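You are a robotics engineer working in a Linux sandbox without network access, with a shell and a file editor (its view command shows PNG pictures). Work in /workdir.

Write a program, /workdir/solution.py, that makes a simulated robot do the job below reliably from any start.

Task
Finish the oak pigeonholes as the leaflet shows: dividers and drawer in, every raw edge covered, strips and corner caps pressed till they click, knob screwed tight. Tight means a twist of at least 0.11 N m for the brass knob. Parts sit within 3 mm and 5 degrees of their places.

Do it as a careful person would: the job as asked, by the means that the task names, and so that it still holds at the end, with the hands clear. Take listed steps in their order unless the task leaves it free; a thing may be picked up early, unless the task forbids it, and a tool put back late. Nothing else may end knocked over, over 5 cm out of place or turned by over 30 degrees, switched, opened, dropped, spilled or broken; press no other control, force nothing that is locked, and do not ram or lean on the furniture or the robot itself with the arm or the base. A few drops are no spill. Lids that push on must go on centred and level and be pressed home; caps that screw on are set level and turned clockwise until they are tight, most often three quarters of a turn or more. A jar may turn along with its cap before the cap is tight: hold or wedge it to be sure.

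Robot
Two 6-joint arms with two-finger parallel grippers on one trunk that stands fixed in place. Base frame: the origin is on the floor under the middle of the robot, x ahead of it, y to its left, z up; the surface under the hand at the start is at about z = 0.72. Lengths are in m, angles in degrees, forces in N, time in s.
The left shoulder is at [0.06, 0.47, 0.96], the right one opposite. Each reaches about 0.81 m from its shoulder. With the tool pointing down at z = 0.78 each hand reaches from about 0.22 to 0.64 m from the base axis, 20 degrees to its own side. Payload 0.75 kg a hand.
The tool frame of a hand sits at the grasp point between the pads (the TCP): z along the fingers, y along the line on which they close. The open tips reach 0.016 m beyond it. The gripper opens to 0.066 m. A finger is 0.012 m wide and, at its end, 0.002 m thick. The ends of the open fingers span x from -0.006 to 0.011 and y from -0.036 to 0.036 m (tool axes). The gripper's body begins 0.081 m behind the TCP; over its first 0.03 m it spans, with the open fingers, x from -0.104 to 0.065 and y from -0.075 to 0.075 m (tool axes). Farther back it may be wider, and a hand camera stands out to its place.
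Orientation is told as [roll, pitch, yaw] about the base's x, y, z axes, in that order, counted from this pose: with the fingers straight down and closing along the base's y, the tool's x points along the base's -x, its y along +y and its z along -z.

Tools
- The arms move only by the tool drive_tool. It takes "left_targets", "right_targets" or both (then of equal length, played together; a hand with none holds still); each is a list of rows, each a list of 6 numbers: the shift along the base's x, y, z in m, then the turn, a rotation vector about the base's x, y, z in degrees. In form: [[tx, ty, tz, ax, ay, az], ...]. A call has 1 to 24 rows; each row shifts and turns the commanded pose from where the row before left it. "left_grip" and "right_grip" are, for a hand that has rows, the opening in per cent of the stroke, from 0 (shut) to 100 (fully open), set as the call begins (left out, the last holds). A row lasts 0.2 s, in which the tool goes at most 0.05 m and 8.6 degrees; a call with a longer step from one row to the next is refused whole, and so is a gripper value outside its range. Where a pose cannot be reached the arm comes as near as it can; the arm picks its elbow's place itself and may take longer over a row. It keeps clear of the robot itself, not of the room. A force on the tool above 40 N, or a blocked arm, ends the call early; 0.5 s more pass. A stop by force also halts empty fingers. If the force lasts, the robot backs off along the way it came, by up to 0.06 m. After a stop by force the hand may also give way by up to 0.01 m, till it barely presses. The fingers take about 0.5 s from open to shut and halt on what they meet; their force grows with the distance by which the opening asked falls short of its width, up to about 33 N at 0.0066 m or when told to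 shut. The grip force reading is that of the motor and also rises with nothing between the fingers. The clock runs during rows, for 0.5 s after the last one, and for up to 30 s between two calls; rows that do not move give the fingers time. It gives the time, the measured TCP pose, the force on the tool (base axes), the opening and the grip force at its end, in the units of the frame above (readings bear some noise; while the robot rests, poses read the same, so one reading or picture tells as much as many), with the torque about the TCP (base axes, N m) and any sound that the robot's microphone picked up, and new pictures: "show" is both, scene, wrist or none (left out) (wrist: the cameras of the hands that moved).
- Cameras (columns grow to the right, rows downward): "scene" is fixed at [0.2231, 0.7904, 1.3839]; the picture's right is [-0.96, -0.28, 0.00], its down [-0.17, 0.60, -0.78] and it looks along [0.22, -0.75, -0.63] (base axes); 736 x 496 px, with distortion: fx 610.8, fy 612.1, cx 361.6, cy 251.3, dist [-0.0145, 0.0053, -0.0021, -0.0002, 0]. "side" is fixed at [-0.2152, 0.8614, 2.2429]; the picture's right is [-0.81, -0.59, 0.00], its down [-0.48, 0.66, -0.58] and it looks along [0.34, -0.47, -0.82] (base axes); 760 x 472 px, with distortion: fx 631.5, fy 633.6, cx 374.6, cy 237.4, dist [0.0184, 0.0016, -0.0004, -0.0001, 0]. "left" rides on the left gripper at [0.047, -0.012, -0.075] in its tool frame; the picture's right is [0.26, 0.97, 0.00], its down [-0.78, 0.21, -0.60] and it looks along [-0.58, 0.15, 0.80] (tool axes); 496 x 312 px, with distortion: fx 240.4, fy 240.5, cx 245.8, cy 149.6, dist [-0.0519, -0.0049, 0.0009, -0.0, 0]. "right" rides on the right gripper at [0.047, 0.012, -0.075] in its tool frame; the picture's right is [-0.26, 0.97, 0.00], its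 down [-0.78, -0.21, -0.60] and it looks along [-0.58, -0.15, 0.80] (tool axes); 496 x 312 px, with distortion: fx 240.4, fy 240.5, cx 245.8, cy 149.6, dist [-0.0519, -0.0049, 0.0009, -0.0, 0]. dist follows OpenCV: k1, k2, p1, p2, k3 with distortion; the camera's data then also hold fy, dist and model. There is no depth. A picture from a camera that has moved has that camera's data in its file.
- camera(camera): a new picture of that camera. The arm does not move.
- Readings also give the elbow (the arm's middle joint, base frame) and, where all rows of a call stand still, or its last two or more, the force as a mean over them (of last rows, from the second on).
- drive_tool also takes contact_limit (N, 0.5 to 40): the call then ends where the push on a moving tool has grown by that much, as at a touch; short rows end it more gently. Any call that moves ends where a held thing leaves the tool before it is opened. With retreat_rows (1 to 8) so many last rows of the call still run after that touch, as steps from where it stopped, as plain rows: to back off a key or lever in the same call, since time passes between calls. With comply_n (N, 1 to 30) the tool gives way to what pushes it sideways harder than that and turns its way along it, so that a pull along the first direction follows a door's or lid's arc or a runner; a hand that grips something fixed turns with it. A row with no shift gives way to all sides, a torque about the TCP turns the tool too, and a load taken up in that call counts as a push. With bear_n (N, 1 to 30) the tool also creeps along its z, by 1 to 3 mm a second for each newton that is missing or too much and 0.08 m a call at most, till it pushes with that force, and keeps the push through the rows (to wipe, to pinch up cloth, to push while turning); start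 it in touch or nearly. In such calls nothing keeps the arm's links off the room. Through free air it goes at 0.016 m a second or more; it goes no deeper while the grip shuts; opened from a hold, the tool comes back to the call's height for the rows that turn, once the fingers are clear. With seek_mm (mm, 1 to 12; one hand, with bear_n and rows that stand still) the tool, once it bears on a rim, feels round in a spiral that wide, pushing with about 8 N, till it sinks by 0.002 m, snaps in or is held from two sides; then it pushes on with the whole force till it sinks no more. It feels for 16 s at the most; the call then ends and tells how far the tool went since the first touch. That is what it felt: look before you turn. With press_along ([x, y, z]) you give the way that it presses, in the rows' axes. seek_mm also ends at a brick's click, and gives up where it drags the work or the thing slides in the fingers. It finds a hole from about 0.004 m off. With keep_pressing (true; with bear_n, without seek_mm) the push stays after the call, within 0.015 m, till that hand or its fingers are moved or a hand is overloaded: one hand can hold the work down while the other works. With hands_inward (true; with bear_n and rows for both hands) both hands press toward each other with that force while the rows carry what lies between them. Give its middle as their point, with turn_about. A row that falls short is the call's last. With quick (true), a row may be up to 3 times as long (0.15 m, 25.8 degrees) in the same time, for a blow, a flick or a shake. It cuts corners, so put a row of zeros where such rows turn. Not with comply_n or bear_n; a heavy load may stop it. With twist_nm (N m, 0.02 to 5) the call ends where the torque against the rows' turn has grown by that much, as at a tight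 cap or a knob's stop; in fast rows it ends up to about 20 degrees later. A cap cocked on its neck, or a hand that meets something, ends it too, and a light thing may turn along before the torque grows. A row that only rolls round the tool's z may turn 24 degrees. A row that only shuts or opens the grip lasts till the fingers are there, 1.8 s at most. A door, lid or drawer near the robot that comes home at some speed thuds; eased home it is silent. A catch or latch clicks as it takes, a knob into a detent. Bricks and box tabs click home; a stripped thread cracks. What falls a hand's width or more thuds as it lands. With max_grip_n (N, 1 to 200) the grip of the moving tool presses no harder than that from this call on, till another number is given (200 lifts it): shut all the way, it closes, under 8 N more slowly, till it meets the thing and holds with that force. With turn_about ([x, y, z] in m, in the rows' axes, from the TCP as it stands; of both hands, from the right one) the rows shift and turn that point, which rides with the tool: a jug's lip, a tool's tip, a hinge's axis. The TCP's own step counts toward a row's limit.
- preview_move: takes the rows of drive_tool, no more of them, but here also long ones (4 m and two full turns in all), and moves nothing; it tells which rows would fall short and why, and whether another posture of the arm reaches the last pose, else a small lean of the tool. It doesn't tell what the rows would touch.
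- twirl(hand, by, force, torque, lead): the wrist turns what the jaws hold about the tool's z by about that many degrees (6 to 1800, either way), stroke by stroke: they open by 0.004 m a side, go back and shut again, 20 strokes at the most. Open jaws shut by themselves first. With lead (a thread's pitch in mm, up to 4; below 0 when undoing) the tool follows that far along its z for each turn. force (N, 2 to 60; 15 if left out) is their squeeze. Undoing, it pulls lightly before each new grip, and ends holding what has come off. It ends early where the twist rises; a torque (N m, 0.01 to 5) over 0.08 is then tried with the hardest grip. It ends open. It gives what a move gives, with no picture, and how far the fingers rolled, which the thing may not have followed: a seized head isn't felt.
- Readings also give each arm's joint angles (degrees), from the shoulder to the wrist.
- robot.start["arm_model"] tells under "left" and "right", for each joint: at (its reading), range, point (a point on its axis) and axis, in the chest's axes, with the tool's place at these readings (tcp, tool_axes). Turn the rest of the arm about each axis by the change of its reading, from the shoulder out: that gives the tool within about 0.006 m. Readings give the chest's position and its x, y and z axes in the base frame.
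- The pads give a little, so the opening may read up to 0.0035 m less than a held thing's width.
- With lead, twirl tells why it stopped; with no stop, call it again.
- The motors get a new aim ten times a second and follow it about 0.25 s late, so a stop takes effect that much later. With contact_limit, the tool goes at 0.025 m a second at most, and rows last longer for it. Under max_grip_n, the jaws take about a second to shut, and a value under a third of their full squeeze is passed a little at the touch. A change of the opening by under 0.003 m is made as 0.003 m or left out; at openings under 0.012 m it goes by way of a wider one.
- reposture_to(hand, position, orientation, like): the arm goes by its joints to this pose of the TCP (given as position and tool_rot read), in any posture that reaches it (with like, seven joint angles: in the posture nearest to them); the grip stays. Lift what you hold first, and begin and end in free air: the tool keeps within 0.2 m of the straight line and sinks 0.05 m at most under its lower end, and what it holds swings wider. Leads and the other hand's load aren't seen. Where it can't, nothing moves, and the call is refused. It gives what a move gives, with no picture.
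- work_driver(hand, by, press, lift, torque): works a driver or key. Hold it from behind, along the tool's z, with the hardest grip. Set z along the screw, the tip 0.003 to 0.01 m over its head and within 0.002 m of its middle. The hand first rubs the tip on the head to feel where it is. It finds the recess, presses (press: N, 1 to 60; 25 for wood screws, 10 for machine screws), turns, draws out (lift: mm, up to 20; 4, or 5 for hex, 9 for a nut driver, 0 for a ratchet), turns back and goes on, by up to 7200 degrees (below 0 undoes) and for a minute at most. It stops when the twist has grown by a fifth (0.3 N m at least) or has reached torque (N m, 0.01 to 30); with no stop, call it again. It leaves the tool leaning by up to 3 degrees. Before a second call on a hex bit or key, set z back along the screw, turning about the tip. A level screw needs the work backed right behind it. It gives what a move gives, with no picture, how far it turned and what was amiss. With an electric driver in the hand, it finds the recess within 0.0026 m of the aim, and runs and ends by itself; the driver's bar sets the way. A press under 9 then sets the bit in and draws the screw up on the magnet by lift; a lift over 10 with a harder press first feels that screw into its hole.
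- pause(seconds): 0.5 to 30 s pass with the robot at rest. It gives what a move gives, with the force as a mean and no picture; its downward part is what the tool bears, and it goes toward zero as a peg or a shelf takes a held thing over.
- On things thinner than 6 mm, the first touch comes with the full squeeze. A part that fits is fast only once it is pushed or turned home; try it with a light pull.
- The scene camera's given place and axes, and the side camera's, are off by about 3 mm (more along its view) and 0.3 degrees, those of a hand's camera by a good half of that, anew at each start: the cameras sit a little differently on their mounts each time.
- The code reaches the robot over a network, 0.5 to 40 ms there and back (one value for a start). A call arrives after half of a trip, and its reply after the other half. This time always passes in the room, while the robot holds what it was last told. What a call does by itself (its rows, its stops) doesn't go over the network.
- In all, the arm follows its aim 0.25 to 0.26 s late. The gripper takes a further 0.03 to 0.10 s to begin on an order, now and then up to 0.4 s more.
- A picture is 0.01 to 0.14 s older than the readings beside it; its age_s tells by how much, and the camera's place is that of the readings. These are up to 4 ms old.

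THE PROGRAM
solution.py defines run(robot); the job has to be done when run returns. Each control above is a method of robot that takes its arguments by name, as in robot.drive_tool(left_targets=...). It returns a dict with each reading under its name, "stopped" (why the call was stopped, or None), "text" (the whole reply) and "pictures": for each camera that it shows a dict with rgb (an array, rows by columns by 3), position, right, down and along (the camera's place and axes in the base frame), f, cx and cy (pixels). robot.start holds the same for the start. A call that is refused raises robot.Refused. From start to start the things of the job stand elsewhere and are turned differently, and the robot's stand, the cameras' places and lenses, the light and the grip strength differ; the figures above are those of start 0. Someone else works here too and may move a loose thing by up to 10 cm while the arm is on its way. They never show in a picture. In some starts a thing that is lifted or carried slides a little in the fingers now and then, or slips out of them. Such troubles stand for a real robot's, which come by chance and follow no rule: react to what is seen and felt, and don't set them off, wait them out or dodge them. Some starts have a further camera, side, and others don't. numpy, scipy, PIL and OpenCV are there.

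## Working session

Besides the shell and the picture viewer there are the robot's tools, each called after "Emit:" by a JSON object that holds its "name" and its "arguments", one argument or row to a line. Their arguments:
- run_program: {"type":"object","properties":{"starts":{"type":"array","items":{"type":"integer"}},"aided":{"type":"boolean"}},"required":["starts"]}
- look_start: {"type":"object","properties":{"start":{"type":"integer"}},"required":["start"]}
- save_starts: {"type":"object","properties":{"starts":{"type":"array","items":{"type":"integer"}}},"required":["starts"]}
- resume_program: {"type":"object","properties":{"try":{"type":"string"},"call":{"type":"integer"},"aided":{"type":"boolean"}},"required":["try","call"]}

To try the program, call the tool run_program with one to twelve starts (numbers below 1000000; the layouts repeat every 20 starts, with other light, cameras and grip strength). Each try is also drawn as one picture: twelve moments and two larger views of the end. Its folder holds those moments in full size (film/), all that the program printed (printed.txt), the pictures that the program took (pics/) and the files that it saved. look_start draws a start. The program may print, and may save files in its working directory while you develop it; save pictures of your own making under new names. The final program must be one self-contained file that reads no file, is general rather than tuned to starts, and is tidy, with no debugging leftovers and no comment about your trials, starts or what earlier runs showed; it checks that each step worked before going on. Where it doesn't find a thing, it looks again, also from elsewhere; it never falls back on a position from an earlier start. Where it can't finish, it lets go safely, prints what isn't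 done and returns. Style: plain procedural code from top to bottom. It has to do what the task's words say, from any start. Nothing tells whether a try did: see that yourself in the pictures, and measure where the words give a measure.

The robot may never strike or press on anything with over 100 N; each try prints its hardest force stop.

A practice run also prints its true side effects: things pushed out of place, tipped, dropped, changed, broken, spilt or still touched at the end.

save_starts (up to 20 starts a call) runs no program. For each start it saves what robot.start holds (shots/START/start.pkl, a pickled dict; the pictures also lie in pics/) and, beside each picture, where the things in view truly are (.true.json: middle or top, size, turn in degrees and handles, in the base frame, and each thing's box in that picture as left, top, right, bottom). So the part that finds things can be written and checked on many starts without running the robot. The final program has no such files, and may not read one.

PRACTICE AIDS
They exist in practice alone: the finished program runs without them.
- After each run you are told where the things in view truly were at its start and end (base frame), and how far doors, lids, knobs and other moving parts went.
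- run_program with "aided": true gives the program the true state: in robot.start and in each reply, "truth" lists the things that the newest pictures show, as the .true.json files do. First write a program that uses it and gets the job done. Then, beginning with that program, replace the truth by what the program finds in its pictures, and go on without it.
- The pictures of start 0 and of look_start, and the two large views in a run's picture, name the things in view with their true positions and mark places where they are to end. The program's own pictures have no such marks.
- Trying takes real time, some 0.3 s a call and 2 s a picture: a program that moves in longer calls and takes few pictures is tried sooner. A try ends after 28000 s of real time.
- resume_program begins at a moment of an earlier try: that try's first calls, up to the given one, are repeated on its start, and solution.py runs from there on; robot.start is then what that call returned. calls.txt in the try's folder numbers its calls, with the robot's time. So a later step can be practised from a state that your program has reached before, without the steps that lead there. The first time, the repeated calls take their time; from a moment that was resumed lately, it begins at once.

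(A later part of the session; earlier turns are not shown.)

```bash
cd /workdir; sed -n 330,382p src/h_job.py; cat src/g_plan.py
```

```text
def off_middle(cell, part, plan):
    """How far the held part's foot lies off the middle of its hole, toward the leading corner, and its skew."""
    foot = pose(z=-part["foot"][2], yaw=plan["yaw"])
    off = to_step(inv(plan["seat"] @ foot) @ cell["bodies"][part["name"]][1] @ foot)
    return np.r_[off[:2] * plan["lead"], off[5]]


def enter(cell, arm, part, plan, shift):
    """Sets a corner of the tilted foot into the hole, slides it into the hole's corner and stands the part up."""
    short = shift - np.array(part["short"])
    move(cell, arm, entry_tool(arm, part, plan, *short, 20, 1, 1), stride=12)
    look(cell, arm, True)
    move(cell, arm, entry_tool(arm, part, plan, *short, 6 + 4 * (part["kind"] == "strip"), 1, 1), stride=5)
    for x, y, z, dip, roll, force in part["entry"]:
        where = short[0] if x is None else x, short[1] if y is None else y, z, dip, roll
        guide(cell, arm, part, plan, where, force, stride=1.5, turn=1.2)
    if part["kind"] == "strip":
        return rock_in(cell, arm, part, plan)
    NOTE("level", part["name"], depth_in(cell, part, plan))
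    if depth_in(cell, part, plan) < part["entered"][0]:
        return False
    lower(cell, arm, part, plan, min(part["loose"], 11), 3)
    look(cell, arm, True)
    NOTE("entered", part["name"], depth_in(cell, part, plan))
    return depth_in(cell, part, plan) > part["entered"][1]


def rock_in(cell, arm, part, plan):
    """Rocks the held strip across its slot, so that it drops in; tells whether the slot holds it from both sides."""
    for _ in range(3):
        play = 0.0
        for side in (1, -1):
            guide(cell, arm, part, plan, (1, 2.3 * side, -part["loose"]), (0.8, 1.2 * side, -3), stride=1.5)
            play += side * off_middle(cell, part, plan)[1]
        NOTE("rocked", part["name"], play, off_middle(cell, part, plan), depth_in(cell, part, plan))
        if play < 2.8 and depth_in(cell, part, plan) > 3.2:
            guide(cell, arm, part, plan, (0, 0, -part["loose"]), (0, 0, -2))
            return True
    return False


def lower(cell, arm, part, plan, goal, tries):
    """Lets the part down its hole to a depth; where it catches, it is eased up, looked at and led a little aside."""
    aside, caught = np.zeros(3), 0
    while caught < tries and depth_in(cell, part, plan) < goal - 1.5:
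        depth = depth_in(cell, part, plan)
        if caught and depth > 12:
            guide(cell, arm, part, plan, (0, 0.5, -max(depth - 4, 11)), (0, 0, 1.5))
            arm["cov"][BASE, BASE] += CARCASS_PLAY
            look(cell, arm, True)
            aside = np.array([0, 0.5, 0])
        # A long panel runs truest along the side that leads.


# ---------------------------------------------------------------- planning how a part is carried

WRIST = np.array([0.0, 0.0, -200.0])
EASY_REACH, FULL_REACH = 555.0, 590.0
JOINT_MARGINS = (15, 7, 15, 15, 15, 15)
PALM = np.array([(x, s * y, z) for x, y, z in ((-20, 75, -81), (20, 75, -81), (-104, 25, -81), (62, 28, -68))
                 for s in (-1, 1)], float)
STAND = pose(-152, 0, 84, 90)
OPEN_TO_TAKE, OPEN_TO_LEAVE = 14.0, 9.0
NARROWER = [(OPEN_TO_TAKE, 1), (9, 1), (6, 0.8), (5, 0.2)]


def lies_fallen(cell, name):
    return name in cell["loose"] and cell["parts"][name]["kind"] in SMALL


def raised(T, height):
    return pose(z=height) @ T


def to_shoulder(arm, T):
    """The way from the wrist to the shoulder when the tool has this pose."""
    return apply(arm["base"], arm["geometry"]["points"][1]) - apply(T, WRIST)


def reaches(arm, T):
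    joints, miss = joints_for(arm, T, np.array([40.0, 20.0, 80.0, 0.0, 70.0, 40.0]))
    joints[5] = (joints[5] + 180) % 360 - 180
    low, high = arm["geometry"]["range"].T
    return (miss < 0.1 and np.linalg.norm(to_shoulder(arm, T)) < FULL_REACH and joints[4] > 15
            and np.all(np.minimum(joints - low, high - joints) > JOINT_MARGINS))


def hand_points(width):
    """Points all through the hand at this opening, and the room that each is to be given."""
    hulls = [(hull + (0, min(width, 66) / 2, 0)) * (1, side, 1) for hull in FINGER_HULLS for side in (-1, 1)] + [PALM]
    points = np.concatenate([np.linspace(a, b, 20) for hull in hulls for i, a in enumerate(hull) for b in hull[:i]])
    return points, np.clip(0.5 + 0.15 * (TIP[2] - points[:, 2]), 0.5, 4.0)


def hand_is_clear(bodies, T, width, care=1.0):
    """Whether the hand keeps off all bodies at this pose and opening."""
    points, margin = hand_points(width)
    margin = care * margin
    for shape, place in bodies.values():
        local = apply(inv(place) @ T, points)
        least, most = local.min(0) - 4, local.max(0) + 4
        for lo, hi in shape["solids"]:
            if np.all(lo < most) and np.all(hi > least) and np.any(np.linalg.norm(local - np.clip(local, lo, hi), axis=1) < margin):
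                return False
    return True


def room_to_take(cell, part, plan, start):
    """Whether the hand reaches the part and has room about it; notes in the plan how wide it is to open."""
    arm, T = cell["arms"][plan["hand"]], start @ inv(plan["grasp"])
    bodies = {**cell["bodies"], part["name"]: (part["shape"], start)}
    if reaches(arm, T) and reaches(arm, raised(T, 50)):
        for spare, care in NARROWER if lies_fallen(cell, part["name"]) else NARROWER[:1]:
            if hand_is_clear(bodies, T, plan["width"] + spare, care):
                plan["opening"] = plan["width"] + spare
                return True
    return False


def entry_pose(part, plan, x, y, z, dip=0.0, roll=0.0, skew=0.0):
    """The part's pose with the leading corner of its foot this far from the corner of the hole's mouth.

    x and y count toward that corner; dip and roll are shares of the part's full tilt; skew is a turn in degrees.
    """
    (sx, sy), (length, width, depth) = plan["lead"], part["foot"]
    corner = pose(yaw=plan["yaw"]) @ pose(sx * length / 2, sy * width / 2, -depth)
    pitch = dip * np.degrees(part["dip"] / part["size"][0])
    tilt = pose(sx * x, sy * y, z, 0, sx * pitch, -sy * roll * part["roll"])
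    return raised(plan["seat"], part["travel"]) @ pose(yaw=skew) @ corner @ tilt @ inv(corner)


def room_to_seat(cell, part, plan):
    """Whether the arm reaches all poses in which the part is put in, and the hand keeps clear in them."""
    arm, to_tool, others = cell["arms"][plan["hand"]], inv(plan["grasp"]), without(cell["bodies"], part["name"])
    tilted = entry_pose(part, plan, 0, 0, part["entry"][0][2], 1, 1) @ to_tool
    leave = entry_pose(part, plan, 0, 0, -part["loose"]) @ to_tool
    return (all(reaches(arm, T) for T in (leave, raised(leave, part["loose"] + 10), raised(tilted, 25)))
            and hand_is_clear(others, leave, plan["width"] + OPEN_TO_LEAVE)
            and (part["kind"] not in CLICKING or hand_is_clear(others, raised(tilted, 1.5), plan["width"])))


def strain(arm, T):
    """How awkward a pose is for the arm: far out, or with the hand turned from the arm's own direction."""
    way = to_shoulder(arm, T)
    return (max(np.linalg.norm(way) - EASY_REACH, 0) / 20) ** 2 + np.arctan2(way @ T[:3, 1], way @ T[:3, 0]) ** 2 / 5


def carrying_plans(cell, part, start, goal, hands):
    """Ways for one hand to take a part from a pose (None: from the other hand) to a goal, the easiest first."""
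    length, plans = part["size"][0], []
    bulk = length * part["size"][1] * part["foot"][2]
    alongs = np.multiply(part["alongs"], length)
    leans = range(0, 60 if part["kind"] in ("cap", "knob") and part["name"] in cell["loose"] else 45, 5)
    for depth, yaw, lean, along in product(part["depths"], part["yaws"], leans, alongs):
        to_tool = pose(yaw=yaw) @ tool_at((along, 0, 6 * np.sin(np.radians(lean)) - depth), 0, lean)
        effort = (lean / 30) ** 2 + (along / length / 0.18) ** 2 + (bulk * along / 1.5e6) ** 2
        effort += (part["depths"][0] - depth) / 12
        for hand, turn in product(hands, part["turns"]):
            arm, seat = cell["arms"][hand], goal @ pose(yaw=turn)
            tools = [T @ to_tool for T in (start, raised(seat, part["travel"])) if T is not None]
            if all(np.linalg.norm(to_shoulder(arm, T)) < FULL_REACH for T in tools):
                lead = np.where(to_shoulder(arm, tools[-1]) @ (seat @ pose(yaw=yaw))[:3, :2] > 0, 1, -1)
                lead[0] *= -1 if part["kind"] == "strip" else 1
                plans.append({"cost": effort + sum(strain(arm, T) for T in tools), "hand": hand, "grasp": inv(to_tool),
                              "width": part["size"][1], "depth": depth, "yaw": yaw, "seat": seat, "lead": lead,
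                              "place": goal, "final": goal is part["home"]})
                plans[-1]["dev"] = (hand, depth, yaw, lean, round(along), turn)  # DEV
    return (plan for plan in sorted(plans, key=lambda plan: plan["cost"])
            if (start is None or room_to_take(cell, part, plan, start)) and room_to_seat(cell, part, plan))


def best_plan(cell, part, start, goal):
    return next(carrying_plans(cell, part, start, goal, list(cell["arms"])), None)


def odd_grips(part, up):
    """Tool poses in the part's frame that pinch it from about above, with the width there and the effort they take."""
    strip, points = part["kind"] == "strip", part["shape"]["points"] - HEAD[:3, 3]
    for angle, depth in product(range(0, 360, 90 if part["kind"] == "cap" else 15), (5.5, 3.8, 2, 0, -2.6, -4)):
        across = (pose(roll=angle) if strip else pose(yaw=angle))[:3, 1]
        tilt, askew = abs(across @ up), strip and angle % 90 > 0
        if tilt > (0.15 if askew else 0.8):
            continue
        down = np.cross(across, np.cross(across, up)) / np.sqrt(1 - tilt ** 2)
        spans = [points[points @ down < level] @ across for level in (depth - 2, depth + 0.3)]
        if not len(spans[0]) or depth < 1 and not strip:
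            continue
        tapering = np.ptp(spans[1]) > np.ptp(spans[0]) + 0.2
        square = HEAD @ pose(*depth * down + (spans[1].min() + spans[1].max()) / 2 * across)
        square[:3, :3] = np.c_[np.cross(across, down), across, down]
        alongs = np.array([-1, 1]) * min(0.26 * part["size"][0], 36) if strip else (0,)
        for lean, along in product((0, 15, -15, 30, -30, 42, -42), alongs):
            effort = (tilt / 0.6) ** 2 + (lean / 30) ** 2 + (5.5 - depth) / 5 + 1.5 * askew + 3 * tapering
            yield pose(along) @ square @ pose(pitch=lean) @ pose(*-TIP), np.ptp(spans[1]), effort, (angle, lean, round(along), depth)


def lifting_plans(cell, part):
    """Ways to pick a fallen part up, however it lies, the easiest first."""
    start = cell["bodies"][part["name"]][1]
    plans = [{"cost": effort + strain(arm, start @ to_tool), "hand": hand, "grasp": inv(to_tool), "width": width, "depth": 14, "dev": (hand, *dev)}
             for to_tool, width, effort, dev in odd_grips(part, start[2, :3]) for hand, arm in cell["arms"].items()]
    plans = [plan for plan in plans if plan["cost"] < 12 and room_to_take(cell, part, plan, start)]
    for plan in plans:
        plan["cost"] += (OPEN_TO_TAKE + plan["width"] - plan["opening"]) / 4
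    return plans


def hands_fit_together(giving, taking):
    """Whether two hands can hold the same part, each with its own fingers shut or open."""
    for spare in (0, OPEN_TO_TAKE), (OPEN_TO_TAKE, 0):
        (one, _), (other, margin) = hand_points(giving["width"] + spare[0]), hand_points(taking["width"] + spare[1])
        apart = cKDTree(one).query(apply(giving["grasp"] @ inv(taking["grasp"]), other), distance_upper_bound=10)[0]
        if np.any(apart < 2.5 + margin):
            return False
    return True


def resting_places(cell, part):
    """Where one hand can leave a part for the other: free-standing, or loose in a like part's empty place."""
    if part["kind"] == "divider":
        return [STAND]
    return [other["home"] for name, other in cell["parts"].items()
            if name not in cell["fitted"] and other is not part and other["size"] == part["size"]]


def plan_carry(cell, part):
    """The next leg of a part's way home, or None."""
    start = cell["bodies"][part["name"]][1]
    plans = [best_plan(cell, part, start, part["home"])]
    if not plans[0] or plans[0]["cost"] > 3.5:
        for place in resting_places(cell, part):
            first, second = best_plan(cell, part, start, place), best_plan(cell, part, place, part["home"])
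            if first and second:
                plans.append({**first, "cost": first["cost"] + second["cost"] + 3})
    return min((plan for plan in plans if plan), key=lambda plan: plan["cost"], default=None)


def plan_hand_over(cell, part):
    """Pairs of plans by which one hand lifts a fallen part and the other takes it the right way up, the easiest first."""
    goals = [place for place in resting_places(cell, part) if best_plan(cell, part, place, part["home"])]
    takings = [plan for goal, hand in product([part["home"]] + goals, cell["arms"])
               for plan in islice(carrying_plans(cell, part, None, goal, [hand]), 30)]
    pairs = [pair for pair in product(lifting_plans(cell, part), takings) if pair[0]["hand"] != pair[1]["hand"]]
    pairs.sort(key=lambda pair: pair[0]["cost"] + pair[1]["cost"] + 3 * (not pair[1]["final"]))
    return (pair for pair in pairs if hands_fit_together(*pair))
```

```bash
cd /workdir; cat src/b_shapes.py src/f_move.py; cat dev/harness.py
```

```text
# ---------------------------------------------------------------- the drawing of the kit

TABLE_TOP = 720.0
RIM = 90.0
STRIP_HEAD = 8.0
SIDES = [(s, t) for s in (-1, 1) for t in (-1, 1)]


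def carcass_shape():
    groove, slot, cuts = [RAW_SIDE, RAW_SIDE, WHITE], [SLOT] * 3, []
    for s, t in SIDES:
        cuts.append(((s * 94, t * 47.5 - 8.5, 6), (s * 97, t * 47.5 + 8.5, RIM), groove))
        cuts.append(((t * 32 - 6.5, s * 134.45, 6), (t * 32 + 6.5, s * 137.45, RIM), groove))
    for s in (-1, 1):
        cuts.append(((s * 102 - 2.5, -122.5, RIM - 9), (s * 102 + 2.5, 122.5, RIM), slot))
        cuts.append(((-82, s * 142.45 - 2.5, RIM - 9), (82, s * 142.45 + 2.5, RIM), slot))
    hollow = ((-94, -134.45, 6), (94, 134.45, RIM), [OAK, OAK, WHITE])
    walls = [((s * x, s * y, 0), (s * 110, s * 150.45, RIM)) for s in (-1, 1) for x, y in ((94, -150), (-110, 134.45))]
    return make_shape([block((-110, -150.45, 0), (110, 150.45, RIM), [OAK, OAK, RAW], cuts + [hollow] + cuts[:8]),
                       block((25, -25, 6), (75, 25, 6.1), [LABEL] * 3)],
                      [drum((s * 102, t * 142.45, RIM), 3.4, 0, [HOLE] * 2) for s, t in SIDES], walls)


def divider_shape(length, thickness, slot, grooved):
    y = thickness / 2
    cuts = [((t * 32 - 6.5, s * y, -84), (t * 32 + 6.5, s * (y - 3), 0), [RAW_SIDE] * 3) for s, t in SIDES if grooved]
    cuts.append(((-slot / 2, -2.5, -9), (slot / 2, 2.5, 0), [SLOT] * 3))
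    return make_shape([block((-length / 2, -y, -84), (length / 2, y, 0), [RAW_SIDE, OAK, RAW], cuts)])


def strip_shape(length, width):
    paints = [STRIP_SIDE, STRIP_SIDE, STRIP]
    return make_shape([block((-length / 2, -width / 2, -STRIP_HEAD), (length / 2, width / 2, 0), paints, radius=1.0),
                       block((12 - length / 2, -2, -14), (length / 2 - 12, 2, -STRIP_HEAD), paints)])


def cap_shape():
    return make_shape([block((-8, -8, -10), (8, 8, 0), [BRASS_SIDE, BRASS_SIDE, BRASS], radius=1.7)],
                      [drum((0, 0, -10), 3, 8, [BRASS_SIDE] * 2)])


def drawer_shape():
    hollow = ((-34.5, -23, -88), (34.5, 27, -16), [INSIDE] * 3)
    return make_shape([block((-38.5, -27, -12), (38.5, 27, 0), [OAK, OAK, FRONT], radius=0.5),
                       block((-38.4, -26.9, -92), (38.4, 26.9, -12), [GREY] * 3, [hollow])],
                      [drum((0, 0, 0), 3.2, 0, [HOLE] * 2)])


def knob_shape():
    return make_shape([], [drum((0, 0, 0), 12, 10.5, [BRASS_SIDE, BRASS], 1.0),
                           drum((0, 0, -10.5), 5, 9, [BRASS_SIDE] * 2), drum((0, 0, -19.5), 8, 2, [BRASS_SIDE] * 2),
                           drum((0, 0, -21.5), 2.7, 9, [GREY] * 2)])


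def board_shape(parts):
    blocks = [block((-175, -430, -18), (175, 430, 0), [BOARD_SIDE, BOARD_SIDE, BOARD]),
              block((-180, -3000, -40), (3000, 3000, -18), [TABLE] * 3)]
    for s, t in SIDES:
        corner = (s * 122.8, t * 163.2, 0)
        blocks.append(block(corner, (s * 81.4, t * 151.9, 12), [RAW_SIDE, RAW_SIDE, BRACKET]))
        blocks.append(block(corner, (s * 111.5, t * 121.8, 12), [RAW_SIDE, RAW_SIDE, BRACKET]))
    for part in parts:
        if part["kind"] == "strip":
            middle, half = part["nest"][:3, 3] * (1, 1, 0), part["foot"][0] / 2
            slot = (middle + (-half - 1, -2.6, 0.5), middle + (half + 1, 2.6, 8), [REST] * 3)
            blocks.append(block(middle - (half + 5, 5.1, 0), middle + (half + 5, 5.1, 8), [REST, REST, BOARD], [slot]))
    holes = [drum(part["nest"][:3, 3] * (1, 1, 0), 3.4, 0, [HOLE] * 2) for part in parts
             if part["kind"] in ("cap", "knob")]
    return make_shape(blocks, holes)


def kit_parts():
    """The parts in the leaflet's order.

    A part's origin is the middle of its top and its length lies along x.  Its
    foot (length, width, depth under the top) is what goes into the carcass,
    its nest is where it is packed and its home is where it belongs.
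    """
    parts = {}

    def add(name, kind, size, foot, shape, nest, home):
        parts[name] = {"name": name, "kind": kind, "size": size, "foot": foot, "shape": shape, "nest": nest,
                       "home": home, **HANDLING[kind]}

    upright, short = divider_shape(192.8, 16, 164, True), divider_shape(83.7, 12, 55, False)
    for name, y, home in (("left upright", 390, 47.5), ("right upright", 340, -47.5)):
        add(name, "divider", (192.8, 16), (192.8, 16, 84), upright, pose(50, y, 72), pose(0, home, RIM))
    for name, nest, home in (("middle divider", (105, 290), (-32, 0)), ("right divider", (105, 240), (32, -94.95)),
                             ("left divider", (-5, 290), (32, 94.95))):
        add(name, "divider", (83.7, 12), (83.7, 12, 84), short, pose(*nest, 72), pose(*home, RIM, 90))
    corners = {"far right": (1, -1), "near right": (-1, -1), "far left": (1, 1), "near left": (-1, 1)}
    for i, (corner, (s, t)) in enumerate(corners.items()):
        add(corner + " cap", "cap", (16, 16), (0, 6, 18), cap_shape(), pose(-115, 390 - 42 * i, 10),
            pose(s * 102, t * 142.45, RIM + 10))
    top = RIM + STRIP_HEAD
    for i, (wall, s) in enumerate({"far": 1, "near": -1}.items()):
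        add(wall + " strip", "strip", (268, 16), (244, 4, 14), strip_shape(268, 16), pose(-5, -244 + 39 * i, 16),
            pose(s * 102, 0, top, 90))
    for wall, nest, y in (("right wall", -400, -142.45), ("left wall", -283, 142.45), ("left upright", -322, 47.5),
                          ("right upright", -361, -47.5)):
        add(wall + " strip", "strip", (187, 16), (163, 4, 14), strip_shape(187, 16), pose(-55, nest, 16), pose(0, y, top))
    for i, divider in enumerate(["right divider", "left divider", "middle divider"]):
        add(divider + " strip", "strip", (78, 12), (54, 4, 14), strip_shape(78, 12), pose(110, -283 - 39 * i, 16),
            parts[divider]["home"] @ pose(z=STRIP_HEAD))
    add("drawer", "drawer", (77, 54), (76.8, 53.8, 92), drawer_shape(), pose(-10, 225, 92), pose(-66, 0, top, -90))
    add("knob", "knob", (24, 24), (0, 5.5, 30.5), knob_shape(), pose(-115, 215, 21.5), pose(-66, 0, top + 21.5))
    return parts


def kit_bodies(parts):
    """The shapes of the kit as it is packed, with their poses."""
    bodies = {"board": (board_shape(parts.values()), pose()), "carcass": (carcass_shape(), pose())}
    bodies.update({name: (part["shape"], part["nest"]) for name, part in parts.items()})
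    return bodies


# How each kind of part is handled.
#   depths, alongs, yaws: how far below its top, where along its length and which ways round it may be gripped
#   turns: which ways round it may sit
#   travel, loose: how deep its foot goes in, and how far of that it is simply lowered
#   entered: from what depths on it counts as having found its hole, and as being in it
#   dip, roll: how it is tilted as it enters (mm from end to end, degrees)
#   short: how far from the end and from the side of the hole its leading corner comes down
#   entry: that corner's way in; each stage is x, y (None: still short), z, the shares of dip and roll, and the push
MIDDLING = np.linspace(-0.24, 0.24, 9)
PANEL_ENTRY = [(None, None, -2.5, 1, 1, (0, 0, 0)), (1.2, None, -2.5, 1, 1, (0.4, 0, 0)),
               (1.2, None, -3, 0, 1, (0.4, 0, -0.5)), (0.8, 0.8, -3.5, 0, 1, (0, 0.6, -0.5)),
               (0, 0.2, -5, 0, 0, (0, 0, -1.3))]
STRIP_ENTRY = [(None, None, -2, 1, 1, (0, 0, -2)), (None, 1, -3.8, 1, 1, (0, 1, -3)),
               (None, 0.5, -5.6, 1, 0, (0, 0.6, -3)), (None, -1.2, -5.6, 1, 0, (0, -0.8, -3)),
               (2, 0.3, -5.6, 0.8, 0, (1.4, 0, -3)), (1.5, 0, -5.4, 0, 0, (1.2, 0, -3))]
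CAP_ENTRY = [(None, None, -1.5, 1, 1, (0, 0, -1)), (None, 0.8, -2.5, 0, 1, (0, 0.6, -1.5)),
             (0, 0.2, -5, 0, 0, (0, 0, -1.3))]
KNOB_ENTRY = [(None, None, -1.2, 1, 1, (0, 0, -1)), (None, 0.8, -2.2, 0, 1, (0, 0.6, -1.5)),
              (0, 0.2, -2.5, 0, 0, (0, 0, -1.3))]
HANDLING = {
    "divider": {"depths": (36, 29, 22), "alongs": MIDDLING, "yaws": (0, 180), "turns": (0, 180), "travel": 84,
                "loose": 84, "entered": (3.5, 6.6), "dip": 7, "roll": 20, "short": (2.5, 3), "entry": PANEL_ENTRY},
    "cap": {"depths": (7.7,), "alongs": (0,), "yaws": (0, 90, 180, 270), "turns": (0, 90, 180, 270), "travel": 8,
            "loose": 7, "entered": (2, 4.2), "dip": 0, "roll": 20, "short": (0, 1.4), "entry": CAP_ENTRY},
    "strip": {"depths": (6.4,), "alongs": (0, 0.04, -0.04, 0.08, -0.08), "yaws": (0, 180), "turns": (0, 180), "travel": 6,
              "loose": 5.4, "dip": 9, "roll": 20, "short": (7, 2.2), "entry": STRIP_ENTRY},
    "drawer": {"depths": (28,), "alongs": (0,), "yaws": (0, 180), "turns": (0,), "travel": 92,
               "loose": 62, "entered": (3.5, 6.6), "dip": 7, "roll": 6, "short": (3, 3), "entry": PANEL_ENTRY},
    "knob": {"depths": (9,), "alongs": (0,), "yaws": range(0, 360, 45), "turns": range(0, 360, 45), "travel": 9,
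             "loose": 3, "entered": (-0.3, 0.3), "dip": 0, "roll": 18, "short": (0, 1), "entry": KNOB_ENTRY},
}
CLICKING, SMALL = ("cap", "strip"), ("cap", "strip", "knob")


# ---------------------------------------------------------------- moving

JOINT_STRIDE = 13.0


def shifted(T, step):
    """The pose after a shift and a turn about its own origin, both in the parent's axes."""
    out = from_step(np.asarray(step, float))
    out[:3, :3] = out[:3, :3] @ T[:3, :3]
    out[:3, 3] += T[:3, 3]
    return out


def between(start, end, stride, turn):
    """Poses along the straight way, at most a stride (mm) and a turn (degrees) apart."""
    way = gap(end, start)
    count = max(1, int(np.ceil(max(np.linalg.norm(way[:3]) / stride, np.linalg.norm(way[3:]) / turn))))
    return [shifted(start, way * (i + 1) / count) for i in range(count)]


def send(cell, arm, aims, **options):
    """Commands these poses (base frame) row by row; gives the reply."""
    rows, last = [], arm["aim"]
    for aim in aims:
        for T in between(last, aim, 49, 8.5):
            rows.append((gap(T, last) * (1e-3, 1e-3, 1e-3, 1, 1, 1)).tolist())
            last = T
    if "grip" in options:
        options[arm["hand"] + "_grip"] = float(np.clip(options.pop("grip") / 0.66, 0, 100))
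    for first in range(0, len(rows), 24):
        reply = cell["robot"].drive_tool(**{arm["hand"] + "_targets": rows[first:first + 24]}, **options)
        take_readings(cell, reply)
        if reply["stopped"]:
            break
    arm["aim"] = last
    if reply["stopped"] or "out of reach" in reply["text"]:
        arm["slack"] = np.zeros(6)
        rest_aim(arm, 1.0)
    if reply["stopped"] and "left the tool" in reply["stopped"] and arm["held"]:
        raise Slipped(f"the {arm['held']} slipped out of the {arm['hand']} hand")
    if reply["stopped"] and "twist_nm" not in options:
        raise Trouble(f"the {arm['hand']} hand was stopped: {reply['stopped']}")
    return reply


def rest_aim(arm, trust):
    """Draws the remembered aim toward the one that explains where the free arm has come to rest."""
    arm["aim"] = shifted(arm["aim"], trust * gap(aim_for(arm["geometry"], arm["joints"], arm["slack"]), arm["aim"]))


def joint_path(arm, targets, stride, turn, start=None):
    """Joint readings along straight lines through the targets, and the number of each one's target."""
    T = tool_pose(arm) if start is None else start
    path, legs = [joints_for(arm, T, arm["joints"])[0]], [0]
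    low, high = arm["geometry"]["range"].T
    for leg, target in enumerate(targets):
        steps = between(T, target, stride, turn)
        for i, T in enumerate(steps):
            joints, miss = joints_for(arm, T, path[-1])
            straight = joints[2] < 22 or joints[4] < 11
            if miss > 0.1 or straight or np.any(joints < low + 2) or np.any(joints > high - 2):
                raise Trouble(f"the {arm['hand']} arm can't reach {np.round(target[:3, 3])}")
            count = int(np.abs(joints - path[-1]).max() / JOINT_STRIDE) + 2
            path.extend(np.linspace(path[-1], joints, count)[1:])
            legs.extend(np.linspace(legs[-1], leg + (i + 1) / len(steps), count)[1:])
    return path, legs


def follow(cell, arm, path, forces, point, **options):
    """Leads the joints along a path in spite of droop and friction, while a point of the tool pushes with forces."""
    aims, last = [], path[0]
    for joints, force in zip(path[1:], forces[1:]):
        T, J, _ = forward(arm["geometry"], joints)
        force = force @ arm["base"][:3, :3]
        load = SOFTNESS * (np.degrees(force @ J[:3]) + np.cross(T[:3, :3] @ point, force) @ J[3:]) / 1000
        turning = np.abs(joints + load - last) > 0.06
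        arm["slack"] = np.where(turning, np.sign(joints + load - last), arm["slack"])
        last = np.where(turning, joints + load, last)
        aims.append(aim_for(arm["geometry"], joints, arm["slack"], load))
    return send(cell, arm, aims + aims[-1:], **options)


def move(cell, arm, *targets, stride=35.0, turn=7.0, **options):
    """Takes the tool through free air by these true poses of the kit's frame."""
    path, _ = joint_path(arm, targets, stride, turn)
    reply = follow(cell, arm, path, np.zeros((len(path), 3)), TIP, **options)
    rest_aim(arm, 0.6)
    arm["target"], arm["force"] = None, np.zeros(3)
    NOTE("move", arm["hand"], gap(tool_pose(arm), targets[-1]))
    return reply


def bear(cell, arm, *steps, point=TIP, stride=2.5, turn=1.0, **options):
    """Works in touch with things: each step is a pose to go toward and a force (N) to push with there."""
    targets, forces = zip(*steps)
    path, legs = joint_path(arm, targets, stride, turn, arm["target"])
    forces = np.array([arm["force"], *forces], float)
    forces = np.array([np.interp(legs, np.arange(len(forces)), column) for column in forces.T]).T
    arm["target"], arm["force"] = targets[-1], forces[-1]
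    return follow(cell, arm, path, forces, point, **options)


def set_grip(cell, arm, width, **options):
    return send(cell, arm, [arm["aim"]], grip=width, **options)


def picture_from(cell, arm):
    reply = send(cell, arm, [arm["aim"]], show="wrist")
    return hand_view(arm, reply["pictures"][arm["hand"]])


def tool_at(point, yaw, lean=0.0):
    """The tool's pose with its fingertips at this point; a positive lean points them along the yaw's direction."""
    return pose(*point, yaw, -lean) @ DOWN @ pose(*-TIP)
# dev-only: logging proxy, checkpoints
import pickle,time,copy,os,traceback
np.set_printoptions(precision=2,suppress=True,linewidth=250)
DEV={'n':0,'t0':time.time(),'log':False}
def NOTE(*a):
    if DEV['log']:
        with open('log.txt','a') as o: print(DEV['n'],*[round(float(x),2) if isinstance(x,float) else x for x in a],file=o)
class Proxy:
    def __init__(s,robot): s._r=robot; s.start=robot.start; s.Refused=robot.Refused; DEV['log']=True
    def __getattr__(s,name):
        f=getattr(s._r,name)
        def call(**k):
            r=f(**k); DEV['n']+=1
            ex=[l for l in r['text'].split('\n') if not l.startswith(('left_','right_','chest','clock','left joints','right joints'))]
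            if ex and name!='camera': NOTE('***',name,ex)
            DEV['last']=r
            with open('replies.pkl','ab') as o: pickle.dump((DEV['n'],name,k,r),o)
            return r
        return call
def slim(cell):
    return copy.deepcopy({k:v for k,v in cell.items() if k not in('robot','reply','bodies','parts')})|{'poses':{n:b[1].copy() for n,b in cell['bodies'].items()}}
def SNAP(cell,tag=''):
    if DEV['log']:
        with open('states.pkl','ab') as o: pickle.dump((DEV['n'],tag,slim(cell)),o)
def CHECK(cell,tag):
    SNAP(cell,'CHECK '+tag); NOTE('== CHECK',tag,'clock',cell['reply']['clock'],'real',round(time.time()-DEV['t0']),'cpu',round(time.process_time()))
def stream(path):
    with open(path,'rb') as f:
        while True:
            try: yield pickle.load(f)
            except (EOFError,pickle.UnpicklingError): return
def fatten(s):
    parts=kit_parts(); B=kit_bodies(parts); cell=copy.deepcopy(s); poses=cell.pop('poses')
    cell['parts']=parts; cell['bodies']={n:(B[n][0],poses[n]) for n in poses}
    return cell
def RESUME(robot,run,call):
    import glob
    d=sorted(glob.glob(f'/workdir/runs/{run}*'))[0]
    s=[s for n,t,s in stream(d+'/states.pkl') if n==call][-1]
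    cell=fatten(s); cell['robot']=Proxy(robot); cell['reply']=robot.start; DEV['n']=call
    return cell
def FRESH(robot):
    parts = kit_parts()
    cell = {"robot": Proxy(robot), "reply": robot.start, "heard": "", "parts": parts, "bodies": kit_bodies(parts),
            "fitted": [], "loose": {"drawer"}, "arms": {hand: new_arm(robot.start, hand) for hand in PARKED}}
    for hand, arm in cell["arms"].items():
        calibrate_mount(arm, robot.start["pictures"][hand])
    find_start(cell); CHECK(cell,'start')
    return cell
def START(): return int(os.getcwd().split('start')[-1])
def JOB(cell,only=None,knob=True):
    try:
        for name,part in cell['parts'].items():
            if name not in cell['fitted'] and (only is None or name in only):
                fit_part(cell,part); CHECK(cell,name)
        if knob: tighten_knob(cell); CHECK(cell,'tight')
    except Exception:
        NOTE('FAILED',traceback.format_exc()); print(traceback.format_exc()[-300:]); CHECK(cell,'failed')
def DROP(cell,name,h,dx=0,dy=0,yaw=0,roll=0,pitch=0,fit=True):
    part=cell['parts'][name]
    try:
        plan=plan_carry(cell,part); arm=call_up(cell,plan['hand'])
        try:
            if take(cell,arm,part,plan):
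                T=raised(tool_pose(arm),h-20); move(cell,arm,T,shifted(T,(dx,dy,0,roll,pitch,yaw)))
                arm['held']=None; set_grip(cell,arm,66)
        except Slipped as e: NOTE('NATURAL SLIP'); arm['held']=None
        CHECK(cell,'dropped '+name)
        search(cell,name)
        if fit: fit_part(cell,part); CHECK(cell,'OK '+name); print('ok',name)
    except Exception:
        NOTE('FAILED',traceback.format_exc()); print(name,traceback.format_exc()[-200:]); CHECK(cell,'failed '+name)
        for hand,arm in cell['arms'].items():
            try: arm['held']=None; set_grip(cell,arm,50); move(cell,arm,tool_pose(arm)@pose(z=-40)); travel(cell,arm,PARKED[hand])
            except Exception: NOTE('FAILED TO PARK',traceback.format_exc()); return False
    return True
def NO_DIVIDERS(cell):
    for n in list(cell['parts']):
        if n.endswith(('upright strip','divider strip')): del cell['parts'][n]
```

```bash
cd /workdir; cat src/d_kin.py src/e_track.py; cat tmp/g3.py tmp/g4.py tmp/h1.py tmp/k1.py
```

```text
# ---------------------------------------------------------------- the arms' joints

JOINTS = [0, 1, 3, 4, 5, 6]
SOFTNESS = np.array([1.0, 0.28, 0.27, 1.8, 1.05, 5.3])
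SAG = np.array([0.0, 0.15, 0.12, 0.35, 0.35, 0.35])
FRICTION = np.array([0.28, 0.0, 0.38, 0.11, 0.12, 0.25])
LOAD_FRICTION = np.array([0.0, 0.62, 0.0, 0.0, 0.0, 0.0])
DOWN = np.diag([-1.0, 1.0, -1.0, 1.0])


def arm_geometry(start, hand):
    model = start["arm_model"][hand]
    chest = np.array(start["chest position"])
    tool = np.eye(4)
    tool[:3, :3] = Rotation.from_matrix(np.array(model["tool_axes"]).T).as_matrix()
    tool[:3, 3] = (model["tcp"] + chest) * 1000
    axes = np.array(model["axis"])[JOINTS]
    return {"at": np.array(model["at"])[JOINTS], "range": np.array(model["range"])[JOINTS], "tool": tool,
            "points": (np.array(model["point"])[JOINTS] + chest) * 1000,
            "axes": axes / np.linalg.norm(axes, axis=1, keepdims=True)}


def forward(geometry, joints):
    """The tool's pose, its motion (mm, degrees; base axes) per degree of each joint, and the joints' places."""
    turns = Rotation.from_rotvec(geometry["axes"] * np.radians(joints - geometry["at"])[:, None]).as_matrix()
    T, axes, points = np.eye(4), [], []
    for turn, axis, point in zip(turns, geometry["axes"], geometry["points"]):
        axes.append(T[:3, :3] @ axis)
        points.append(apply(T, point))
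        link = np.eye(4)
        link[:3, :3], link[:3, 3] = turn, point - turn @ point
        T = T @ link
    T, axes, points = T @ geometry["tool"], np.array(axes), np.array(points)
    return T, np.r_[np.radians(np.cross(axes, T[:3, 3] - points)).T, axes.T], points


def gap(target, T):
    """The shift and turn, in the parent's axes, from the pose T to the target."""
    turn = Rotation.from_matrix(target[:3, :3] @ T[:3, :3].T).as_rotvec()
    return np.r_[target[:3, 3] - T[:3, 3], np.degrees(turn)]


def inverse(geometry, target, joints):
    """Joint angles for a pose, and by how much they miss it."""
    joints = np.array(joints, float)
    for _ in range(60):
        T, J, _ = forward(geometry, joints)
        miss = gap(target, T)
        if np.abs(miss).max() < 1e-3:
            break
        step = np.linalg.solve(J.T @ J + 1e-4 * np.eye(6), J.T @ miss)
        joints += step / max(1.0, np.abs(step).max() / 12)
        joints[2] = max(joints[2], 14.0)
    return joints, np.abs(miss).max()


def read_tool(reply, hand):
    return pose(*np.array(reply[hand + "_position"]) * 1000, *reply[hand + "_tool_rot"][::-1]) @ DOWN


def droop(geometry, joints):
    """By how many degrees the arm's own weight holds each joint behind its aim."""
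    T, J, points = forward(geometry, joints)
    torque = np.zeros(6)
    for carriers, mass, centre in ((2, 0.8, (points[1] + points[2]) / 2), (4, 0.7, (points[2] + points[4]) / 2),
                                   (6, 1.0, apply(T, (-20, 10, -120)))):
        lever = np.cross(centre - points[:carriers], (0, 0, 9.81e-3 * mass))
        torque[:carriers] += np.sum(lever * J[3:, :carriers].T, 1)
    return SAG * torque


def aim_for(geometry, joints, slack, load=0.0):
    """The command under which the joints come to these angles, moving in the directions of the slack."""
    sag = droop(geometry, joints)
    return forward(geometry, joints + sag + (FRICTION + LOAD_FRICTION * np.abs(sag)) * slack + load)[0]


# ---------------------------------------------------------------- where the hands really are

BASE, OFFSETS, MOUNT, LOCAL = (slice(i, i + 6) for i in range(0, 24, 6))
LOCAL_SPREAD = spread(0.6, 0.6, 0.6, 0.14, 0.14, 0.14)
SLACKER = spread(1.6, 1, 2, 0.8, 4, 1.2)
FINGER_HULLS = [np.array([(-1.5, 0, 16), (8.3, 0, 16), (8.3, 2, 16), (-1.5, 2, 16), (-28, 7, -60), (-28, 30, -60),
                          (22, 6, -50), (22, 30, -50)], float),
                np.array([(x, y, z) for x, z in ((20, -44), (31, -52), (31, -66), (0, -66)) for y in (7, 30)], float)]
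FINGER_LINES = np.array([[(-2.64, 0.22, 12), (-19.39, 4.78, -35)], [(9.03, 3.45, 12), (18.52, 23.6, -35)]])
TIP, TIP_EDGE = np.array([3.4, 0.0, 15.8]), np.array([8.5, 0.0, 15.8])


def new_arm(start, hand):
    """An arm's readings, and the errors that lie between them and its true pose in the kit's frame."""
    geometry, tool = arm_geometry(start, hand), read_tool(start, hand)
    joints = inverse(geometry, tool, np.array(start[hand + "_joint angles"])[JOINTS])[0]
    cov = spread(6, 6, 6, 0.4, 0.4, 0.4, 0.5, 0.7, 0.9, 2, 2, 1.5, 1.2, 1.2, 1.8, 0.2, 0.2, 0.2, 0, 0, 0, 0, 0, 0)
    cov[LOCAL, LOCAL] = LOCAL_SPREAD
    return {"hand": hand, "geometry": geometry, "joints": joints, "width": start[hand + "_grip_width"] * 1000,
            "base": pose(), "offsets": np.zeros(6), "local": np.zeros(6), "cov": cov,
            "mount": inv(tool) @ read_picture(start["pictures"][hand])["stated"],
            "aim": forward(geometry, joints + droop(geometry, joints))[0], "slack": np.zeros(6),
            "target": None, "force": np.zeros(3), "held": None, "grasp": pose(), "grasped": pose(), "play": None}


def tool_pose(arm):
    return arm["base"] @ forward(arm["geometry"], arm["joints"] + arm["offsets"])[0] @ from_step(arm["local"])


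def joints_for(arm, target, near):
    """The joint readings at which the tool truly has this pose, and by how much they miss it."""
    wanted = inv(arm["base"]) @ target @ inv(from_step(arm["local"]))
    joints, miss = inverse(arm["geometry"], wanted, near + arm["offsets"])
    return joints - arm["offsets"], miss


def take_readings(cell, reply):
    """Follows both arms to their new readings; what was learnt for one spot fades as a hand leaves it."""
    cell["reply"] = reply
    cell["heard"] += str(reply.get("heard") or "")
    for hand, arm in cell["arms"].items():
        tool = read_tool(reply, hand)
        moved = gap(tool, forward(arm["geometry"], arm["joints"])[0])
        kept = np.exp(-np.linalg.norm(moved[:3]) / 250 - np.linalg.norm(moved[3:]) / 60 - 0.01)
        arm["joints"] = inverse(arm["geometry"], tool, np.array(reply[hand + "_joint angles"])[JOINTS])[0]
        arm["width"] = reply[hand + "_grip_width"] * 1000
        arm["local"] *= kept
        arm["cov"][LOCAL] *= kept
        arm["cov"][:, LOCAL] *= kept
        arm["cov"][LOCAL, LOCAL] += (1 - kept ** 2) * LOCAL_SPREAD
        if arm["held"]:
            place_body(cell, arm["held"], tool_pose(arm) @ arm["grasp"])


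def place_body(cell, name, T):
    cell["bodies"][name] = (cell["bodies"][name][0], T)


def without(bodies, name):
    return {other: body for other, body in bodies.items() if other != name}


def camera_errors(arm):
    """How each of the arm's errors moves its camera, as a step in the camera's frame."""
    T, J, _ = forward(arm["geometry"], arm["joints"] + arm["offsets"])
    from_tool = step_map(inv(arm["mount"]))
    in_tool = np.r_[T[:3, :3].T @ J[:3], T[:3, :3].T @ J[3:]]
    return np.c_[step_map(inv(tool_pose(arm) @ arm["mount"])), from_tool @ in_tool, np.eye(6), from_tool]


def correct_arm(arm, H, step, info):
    """Spreads a measured step over the arm's errors (a Kalman update)."""
    cov, prior = arm["cov"], H @ arm["cov"] @ H.T
    info = np.linalg.solve(np.eye(6) + info @ spread(0.15, 0.15, 0.15, 0.05, 0.05, 0.05), info)
    change = cov @ H.T @ np.linalg.solve(prior, step)
    cov -= cov @ H.T @ np.linalg.solve(np.eye(6) + info @ prior, info) @ H @ cov
    arm["cov"] = (cov + cov.T) / 2
    arm["base"] = from_step(change[BASE]) @ arm["base"]
    arm["offsets"] += change[OFFSETS]
    arm["mount"] = arm["mount"] @ from_step(change[MOUNT])
    arm["local"] += change[LOCAL]


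def finger_points(arm, points, side):
    """Points of one finger in the camera's frame."""
    return apply(inv(arm["mount"]), (points + (0, arm["width"] / 2, 0)) * (1, side, 1))


def hand_view(arm, picture):
    """A hand camera's picture with its own fingers masked."""
    view = read_picture(picture)
    fingers = np.zeros(view["robot"].shape, np.uint8)
    for side in (-1, 1):
        for hull in FINGER_HULLS:
            mixes = np.linspace(hull[:, None], hull[None], 5).reshape(-1, 3)
            pixels = project(view, finger_points(arm, mixes, side))
            cv2.fillConvexPoly(fingers, cv2.convexHull(np.round(pixels).astype(np.int32)), 1)
    view["robot"] = np.maximum(view["robot"], cv2.dilate(fingers, np.ones((3, 3), np.uint8)))
    return view


def calibrate_mount(arm, picture):
    """Finds how the camera sits on the hand from the outline of the fingers."""
    view = read_picture(picture)
    view["robot"][:] = 0
    for reach, tries in ((14, 60), (4, 0)):
        points, normals = [], []
        for side in (-1, 1):
            middle = project(view, finger_points(arm, FINGER_LINES.mean((0, 1)), side))
            for ends in FINGER_LINES:
                line = finger_points(arm, np.linspace(*ends, 30), side)
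                pixels = project(view, line)
                normal = np.gradient(pixels, axis=0)[:, ::-1] * (1, -1)
                normal *= np.sign(normal[15] @ (pixels[15] - middle)) / np.hypot(*normal.T)[:, None]
                points.append(line)
                normals.append(normal)
        points = np.concatenate(points)
        edges = {"point": points, "pixel": project(view, points), "normal": np.concatenate(normals),
                 "before": np.full(len(points), ROBOT), "after": np.full(len(points), TABLE)}
        offsets, scores, _ = edge_candidates(view, edges, reach, 3)
        step, info = solve_edges(-edge_jacobian(view, edges, pose()), offsets, scores, np.zeros(6),
                                 arm["cov"][MOUNT, MOUNT], tries)
        arm["mount"] = arm["mount"] @ from_step(step)
    correct_arm(arm, np.eye(24)[MOUNT], np.zeros(6), info / 4)


def locate_hand(cell, arm, view, wanted):
    """Corrects the arm's pose from a picture of things whose poses are known; tells whether they fitted."""
    H = camera_errors(arm)
    camera = tool_pose(arm) @ arm["mount"]
    step, info, fitted, shown = match(view, cell["bodies"], camera, wanted, camera, H @ arm["cov"] @ H.T, "camera")
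    good = fitted > max(30, 0.45 * shown)
    if good:
        correct_arm(arm, H, step, info)
    NOTE("hand", arm["hand"], step, fitted, shown, "" if good else "BAD")
    return good


def fit_held(cell, arm, view, grasp, prior):
    """The grasp near a given one at which the held part fits the picture, and how many edge points fit and show."""
    tool, name = tool_pose(arm), arm["held"]
    place_body(cell, name, tool @ grasp)
    step, _, fitted, shown = match(view, cell["bodies"], tool @ arm["mount"], [name], tool @ pose(*TIP), prior, "bodies")
    return pose(*TIP) @ from_step(step) @ pose(*-TIP) @ grasp, fitted, shown


def locate_held(cell, arm, view):
    """Corrects where the held part sits in the fingers; it may have slid down or swung round in them."""
    down = -tool_pose(arm)[2, :3] * (1, 0, 1)
    slack = np.outer(np.r_[4 * down, 0, 0, 0], np.r_[4 * down, 0, 0, 0]) + arm["play"] * SLACKER
    near = fit_held(cell, arm, view, arm["grasped"], arm["play"])
    far = fit_held(cell, arm, view, arm["grasped"], slack)
    if max(near[1], far[1]) < 0.5 * near[2] and cell["parts"][arm["held"]]["depths"][0] > 12:
        starts = (pose(*TIP + fall * down, 0, swing) @ pose(*-TIP) for fall, swing in product(range(-7, 29, 7), (-10, 0, 10)))
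        far = max((fit_held(cell, arm, view, start @ arm["grasped"], slack) for start in starts), key=lambda fit: fit[1])
    slid = far[1] > max(near[1] + np.clip(0.4 * far[2], 12, 22), 0.5 * far[2])
    NOTE("held", to_step(pose(*-TIP) @ near[0] @ inv(arm["grasped"]) @ pose(*TIP)), *near[1:], "| far", to_step(pose(*-TIP) @ far[0] @ inv(arm["grasped"]) @ pose(*TIP)), *far[1:], "SLID" if slid else "")
    if slid:
        arm["grasp"] = arm["grasped"] = far[0]
    elif near[1] > 0.35 * near[2]:
        arm["grasp"] = near[0]
    place_body(cell, arm["held"], tool_pose(arm) @ arm["grasp"])
import sys; sys.path.insert(0,'/workdir/dev'); sys.path.insert(0,'/workdir/tmp')
from lib0 import *
import lib0,re
from g2 import draw
def cases(runs):
    out=[]
    for run in runs:
        L=open(rundir(run)+'/log.txt').read().split('\n'); Rp=None
        for i,l in enumerate(L):
            m=re.match(r'(\d+) fallen (.*?) \[',l)
            if m:
                n=int(m[1]); r=int([x for x in L[:i] if ' rough ' in x][-1].split()[0]); out.append((run,m[2],r,n))
    return out
def views_of(run,name,r,n,cache={}):
    f=f'/workdir/tmp/cache_{run}_{n}.pkl'
    if not os.path.exists(f):
        if run not in cache: cache.clear(); cache[run]=(replies(run),[(k,t,s) for k,t,s in stream(rundir(run)+'/states.pkl')])
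        Rp,S=cache[run]; out=[]
        for k,t,s in S:
            if t=='' and r-5<=k<=n and s['poses'][name][2,3]<-400:
                h,p=list(Rp[k][2]['pictures'].items())[0]; out.append((s,h,p))
        pickle.dump(out,open(f,'wb'))
    V=[]
    for s,h,p in pickle.load(open(f,'rb')):
        c=fatten(s); a=c['arms'][h]; V.append(add_clues(hand_view(a,p),tool_pose(a)@a['mount'],c['bodies'],c['parts'][name]))
    return V,c
def found(run,name,n):
    return [s for k,t,s in stream(rundir(run)+'/states.pkl') if k==n and t.startswith('CHECK found')][0]['poses'][name]
if __name__=='__main__':
    C=[c for c in cases(['035_start50','035_start51','035_start52','035_start53']) if 'cap' in c[1]]; ims=[]
    for run,name,r,n in C:
        V,c=views_of(run,name,r,n); T=found(run,name,n); print(run,name,n,len(V))
        row=[draw(v,None,c['parts'][name],T,3,(26,22)) for v in V[-5:]]
        v=V[-1]; vv={**v,'rgb':cv2.applyColorMap(np.clip((v['odds']+1)*127.5,0,255).astype(np.uint8),cv2.COLORMAP_TURBO)[...,::-1]/1.4}; row.append(draw(vv,None,c['parts'][name],T,3,(26,22)))
        ims+=row
    grid(ims,6)
import sys; sys.path.insert(0,'/workdir/dev'); sys.path.insert(0,'/workdir/tmp')
from lib0 import *
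import lib0
from g2 import draw
from g3 import cases,views_of,found
from multiprocessing import Pool
def one(case):
    run,name,r,n=case; N=[]; lib0.NOTE=lambda *a: N.append(' '.join(a[1:]))
    V,c=views_of(*case); part=c['parts'][name]; T0=found(run,name,n); t=time.time()
    R=rough_pose(V,part,T0[:2,3],30+part['size'][0]/2)[0]
    T=fallen_pose(V,c['bodies'],part,R)
    pickle.dump((c,T),open(f'tmp/fit_{run}_{n}.pkl','wb'))
    txt=f"{run[-2:]} {n} {name} {T[:3,3]} {Rotation.from_matrix(T[:3,:3]).as_euler('ZYX',degrees=True).round(0)} ev {evidence(V[3:],part,T):.2f} t {time.time()-t:.0f} | {N[1]}"
    return txt,[draw(v,None,part,T,2,(40,26) if 'strip' in name else (26,26)) for v in V[-5:]]
if __name__=='__main__':
    C=[c for c in cases(sys.argv[2:]) if sys.argv[1] in c[1]]; ims=[]
    for c in C: views_of(*c) if not os.path.exists(f'/workdir/tmp/cache_{c[0]}_{c[3]}.pkl') else 0
    with Pool(2) as P:
        for txt,row in P.imap(one,C): print(txt); ims+=row
    grid(ims,5)
import sys; sys.path.insert(0,'/workdir/dev')
from lib0 import *
import lib0
st=pickle.load(open('shots/3/start.pkl','rb'))
def world(upto):
    parts=kit_parts()
    cell={'parts':parts,'bodies':kit_bodies(parts),'arms':{h:new_arm(st,h) for h in('left','right')},'fitted':[],'loose':{'drawer'}}
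    for h,a in cell['arms'].items(): a['base']=inv(KIT0); a['joints']=joints_for(a,PARKED[h],np.array([40.,20,80,0,70,40]))[0]
    for n,p in parts.items():
        if n==upto: break
        place_body(cell,n,p['home']); cell['fitted'].append(n)
    return cell
def lying(part,x,y,yaw,pitch,roll,floor=0):
    T=pose(x,y,0,yaw,pitch,roll); return raised(T,floor-apply(T,part['shape']['points'])[:,2].min())
def trial(name,x,y,yaw,pitch,roll,floor=0):
    cell=world(name); part=cell['parts'][name]; T=lying(part,x,y,yaw,pitch,roll,floor); place_body(cell,name,T); cell['loose'].add(name)
    t=time.time(); plan=plan_carry(cell,part); o=f'{name:21s}{(x,y,yaw,pitch,roll)} '
    if plan: print(o,'direct',plan['dev'],plan['final'],round(time.time()-t,1)); return
    g,k=next(plan_hand_over(cell,part),(None,None))
    if not g: print(o,'NO PAIR',[p['dev'] for p in lifting_plans(cell,part)][:12],round(time.time()-t,1)); return
    a=cell['arms'][g['hand']]; a['held']=name; a['grasp']=g['grasp']; P=travel_pose(cell,a,T@inv(g['grasp'])); a['joints']=joints_for(a,P,np.array([40.,20,80,0,70,40]))[0]
    t1=time.time(); N=[]; lib0.NOTE=lambda *a: N.append(a); H=meeting_pose(cell,part,g,k)
    if H is not None:
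        js=[joints_for(cell['arms'][p['hand']],H@inv(p['grasp']),np.array([40.,20,80,0,70,40]))[0].round().astype(int).tolist() for p in(g,k)]
    print(o,g['dev'],round(g['opening']-g['width']),k['dev'],k['final'],'NO MEET' if H is None else (round(N[0][1],1),H[:3,3].astype(int).tolist(),js),round(t1-t,1),round(time.time()-t1,1))
if __name__=='__main__':
    for name,x,y,floor in(('far strip',-5,-264,0),('left wall strip',-55,-264,0),('middle divider strip',110,-340,0)):
        for roll in(45,90,-90,180): trial(name,x,y,0,0,roll,floor)
    for name in('far right cap','far left cap'):
        for yaw,pitch in((0,90),(70,90),(160,90),(250,90),(20,180),(30,58),(200,58)): trial(name,-80,370,yaw,pitch,0)
    for yaw,pitch in((0,90),(70,90),(20,180)): trial('knob',-80,270,yaw,pitch,0)
def run(robot):
    cell=FRESH(robot); NO_DIVIDERS(cell); r=np.random.default_rng(START())
    for name in ('right wall strip','far right cap','near strip','far left cap'):
        if 'cap' in name: ok=DROP(cell,name,r.uniform(50,120),r.uniform(0,10),r.uniform(-10,10),r.uniform(-20,20),r.uniform(-15,15),r.uniform(-10,10))
        else: ok=DROP(cell,name,r.uniform(60,120),0,r.uniform(6,16)*r.choice([-1,1]),r.uniform(-4,4),r.uniform(-15,15))
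        if not ok: break
```

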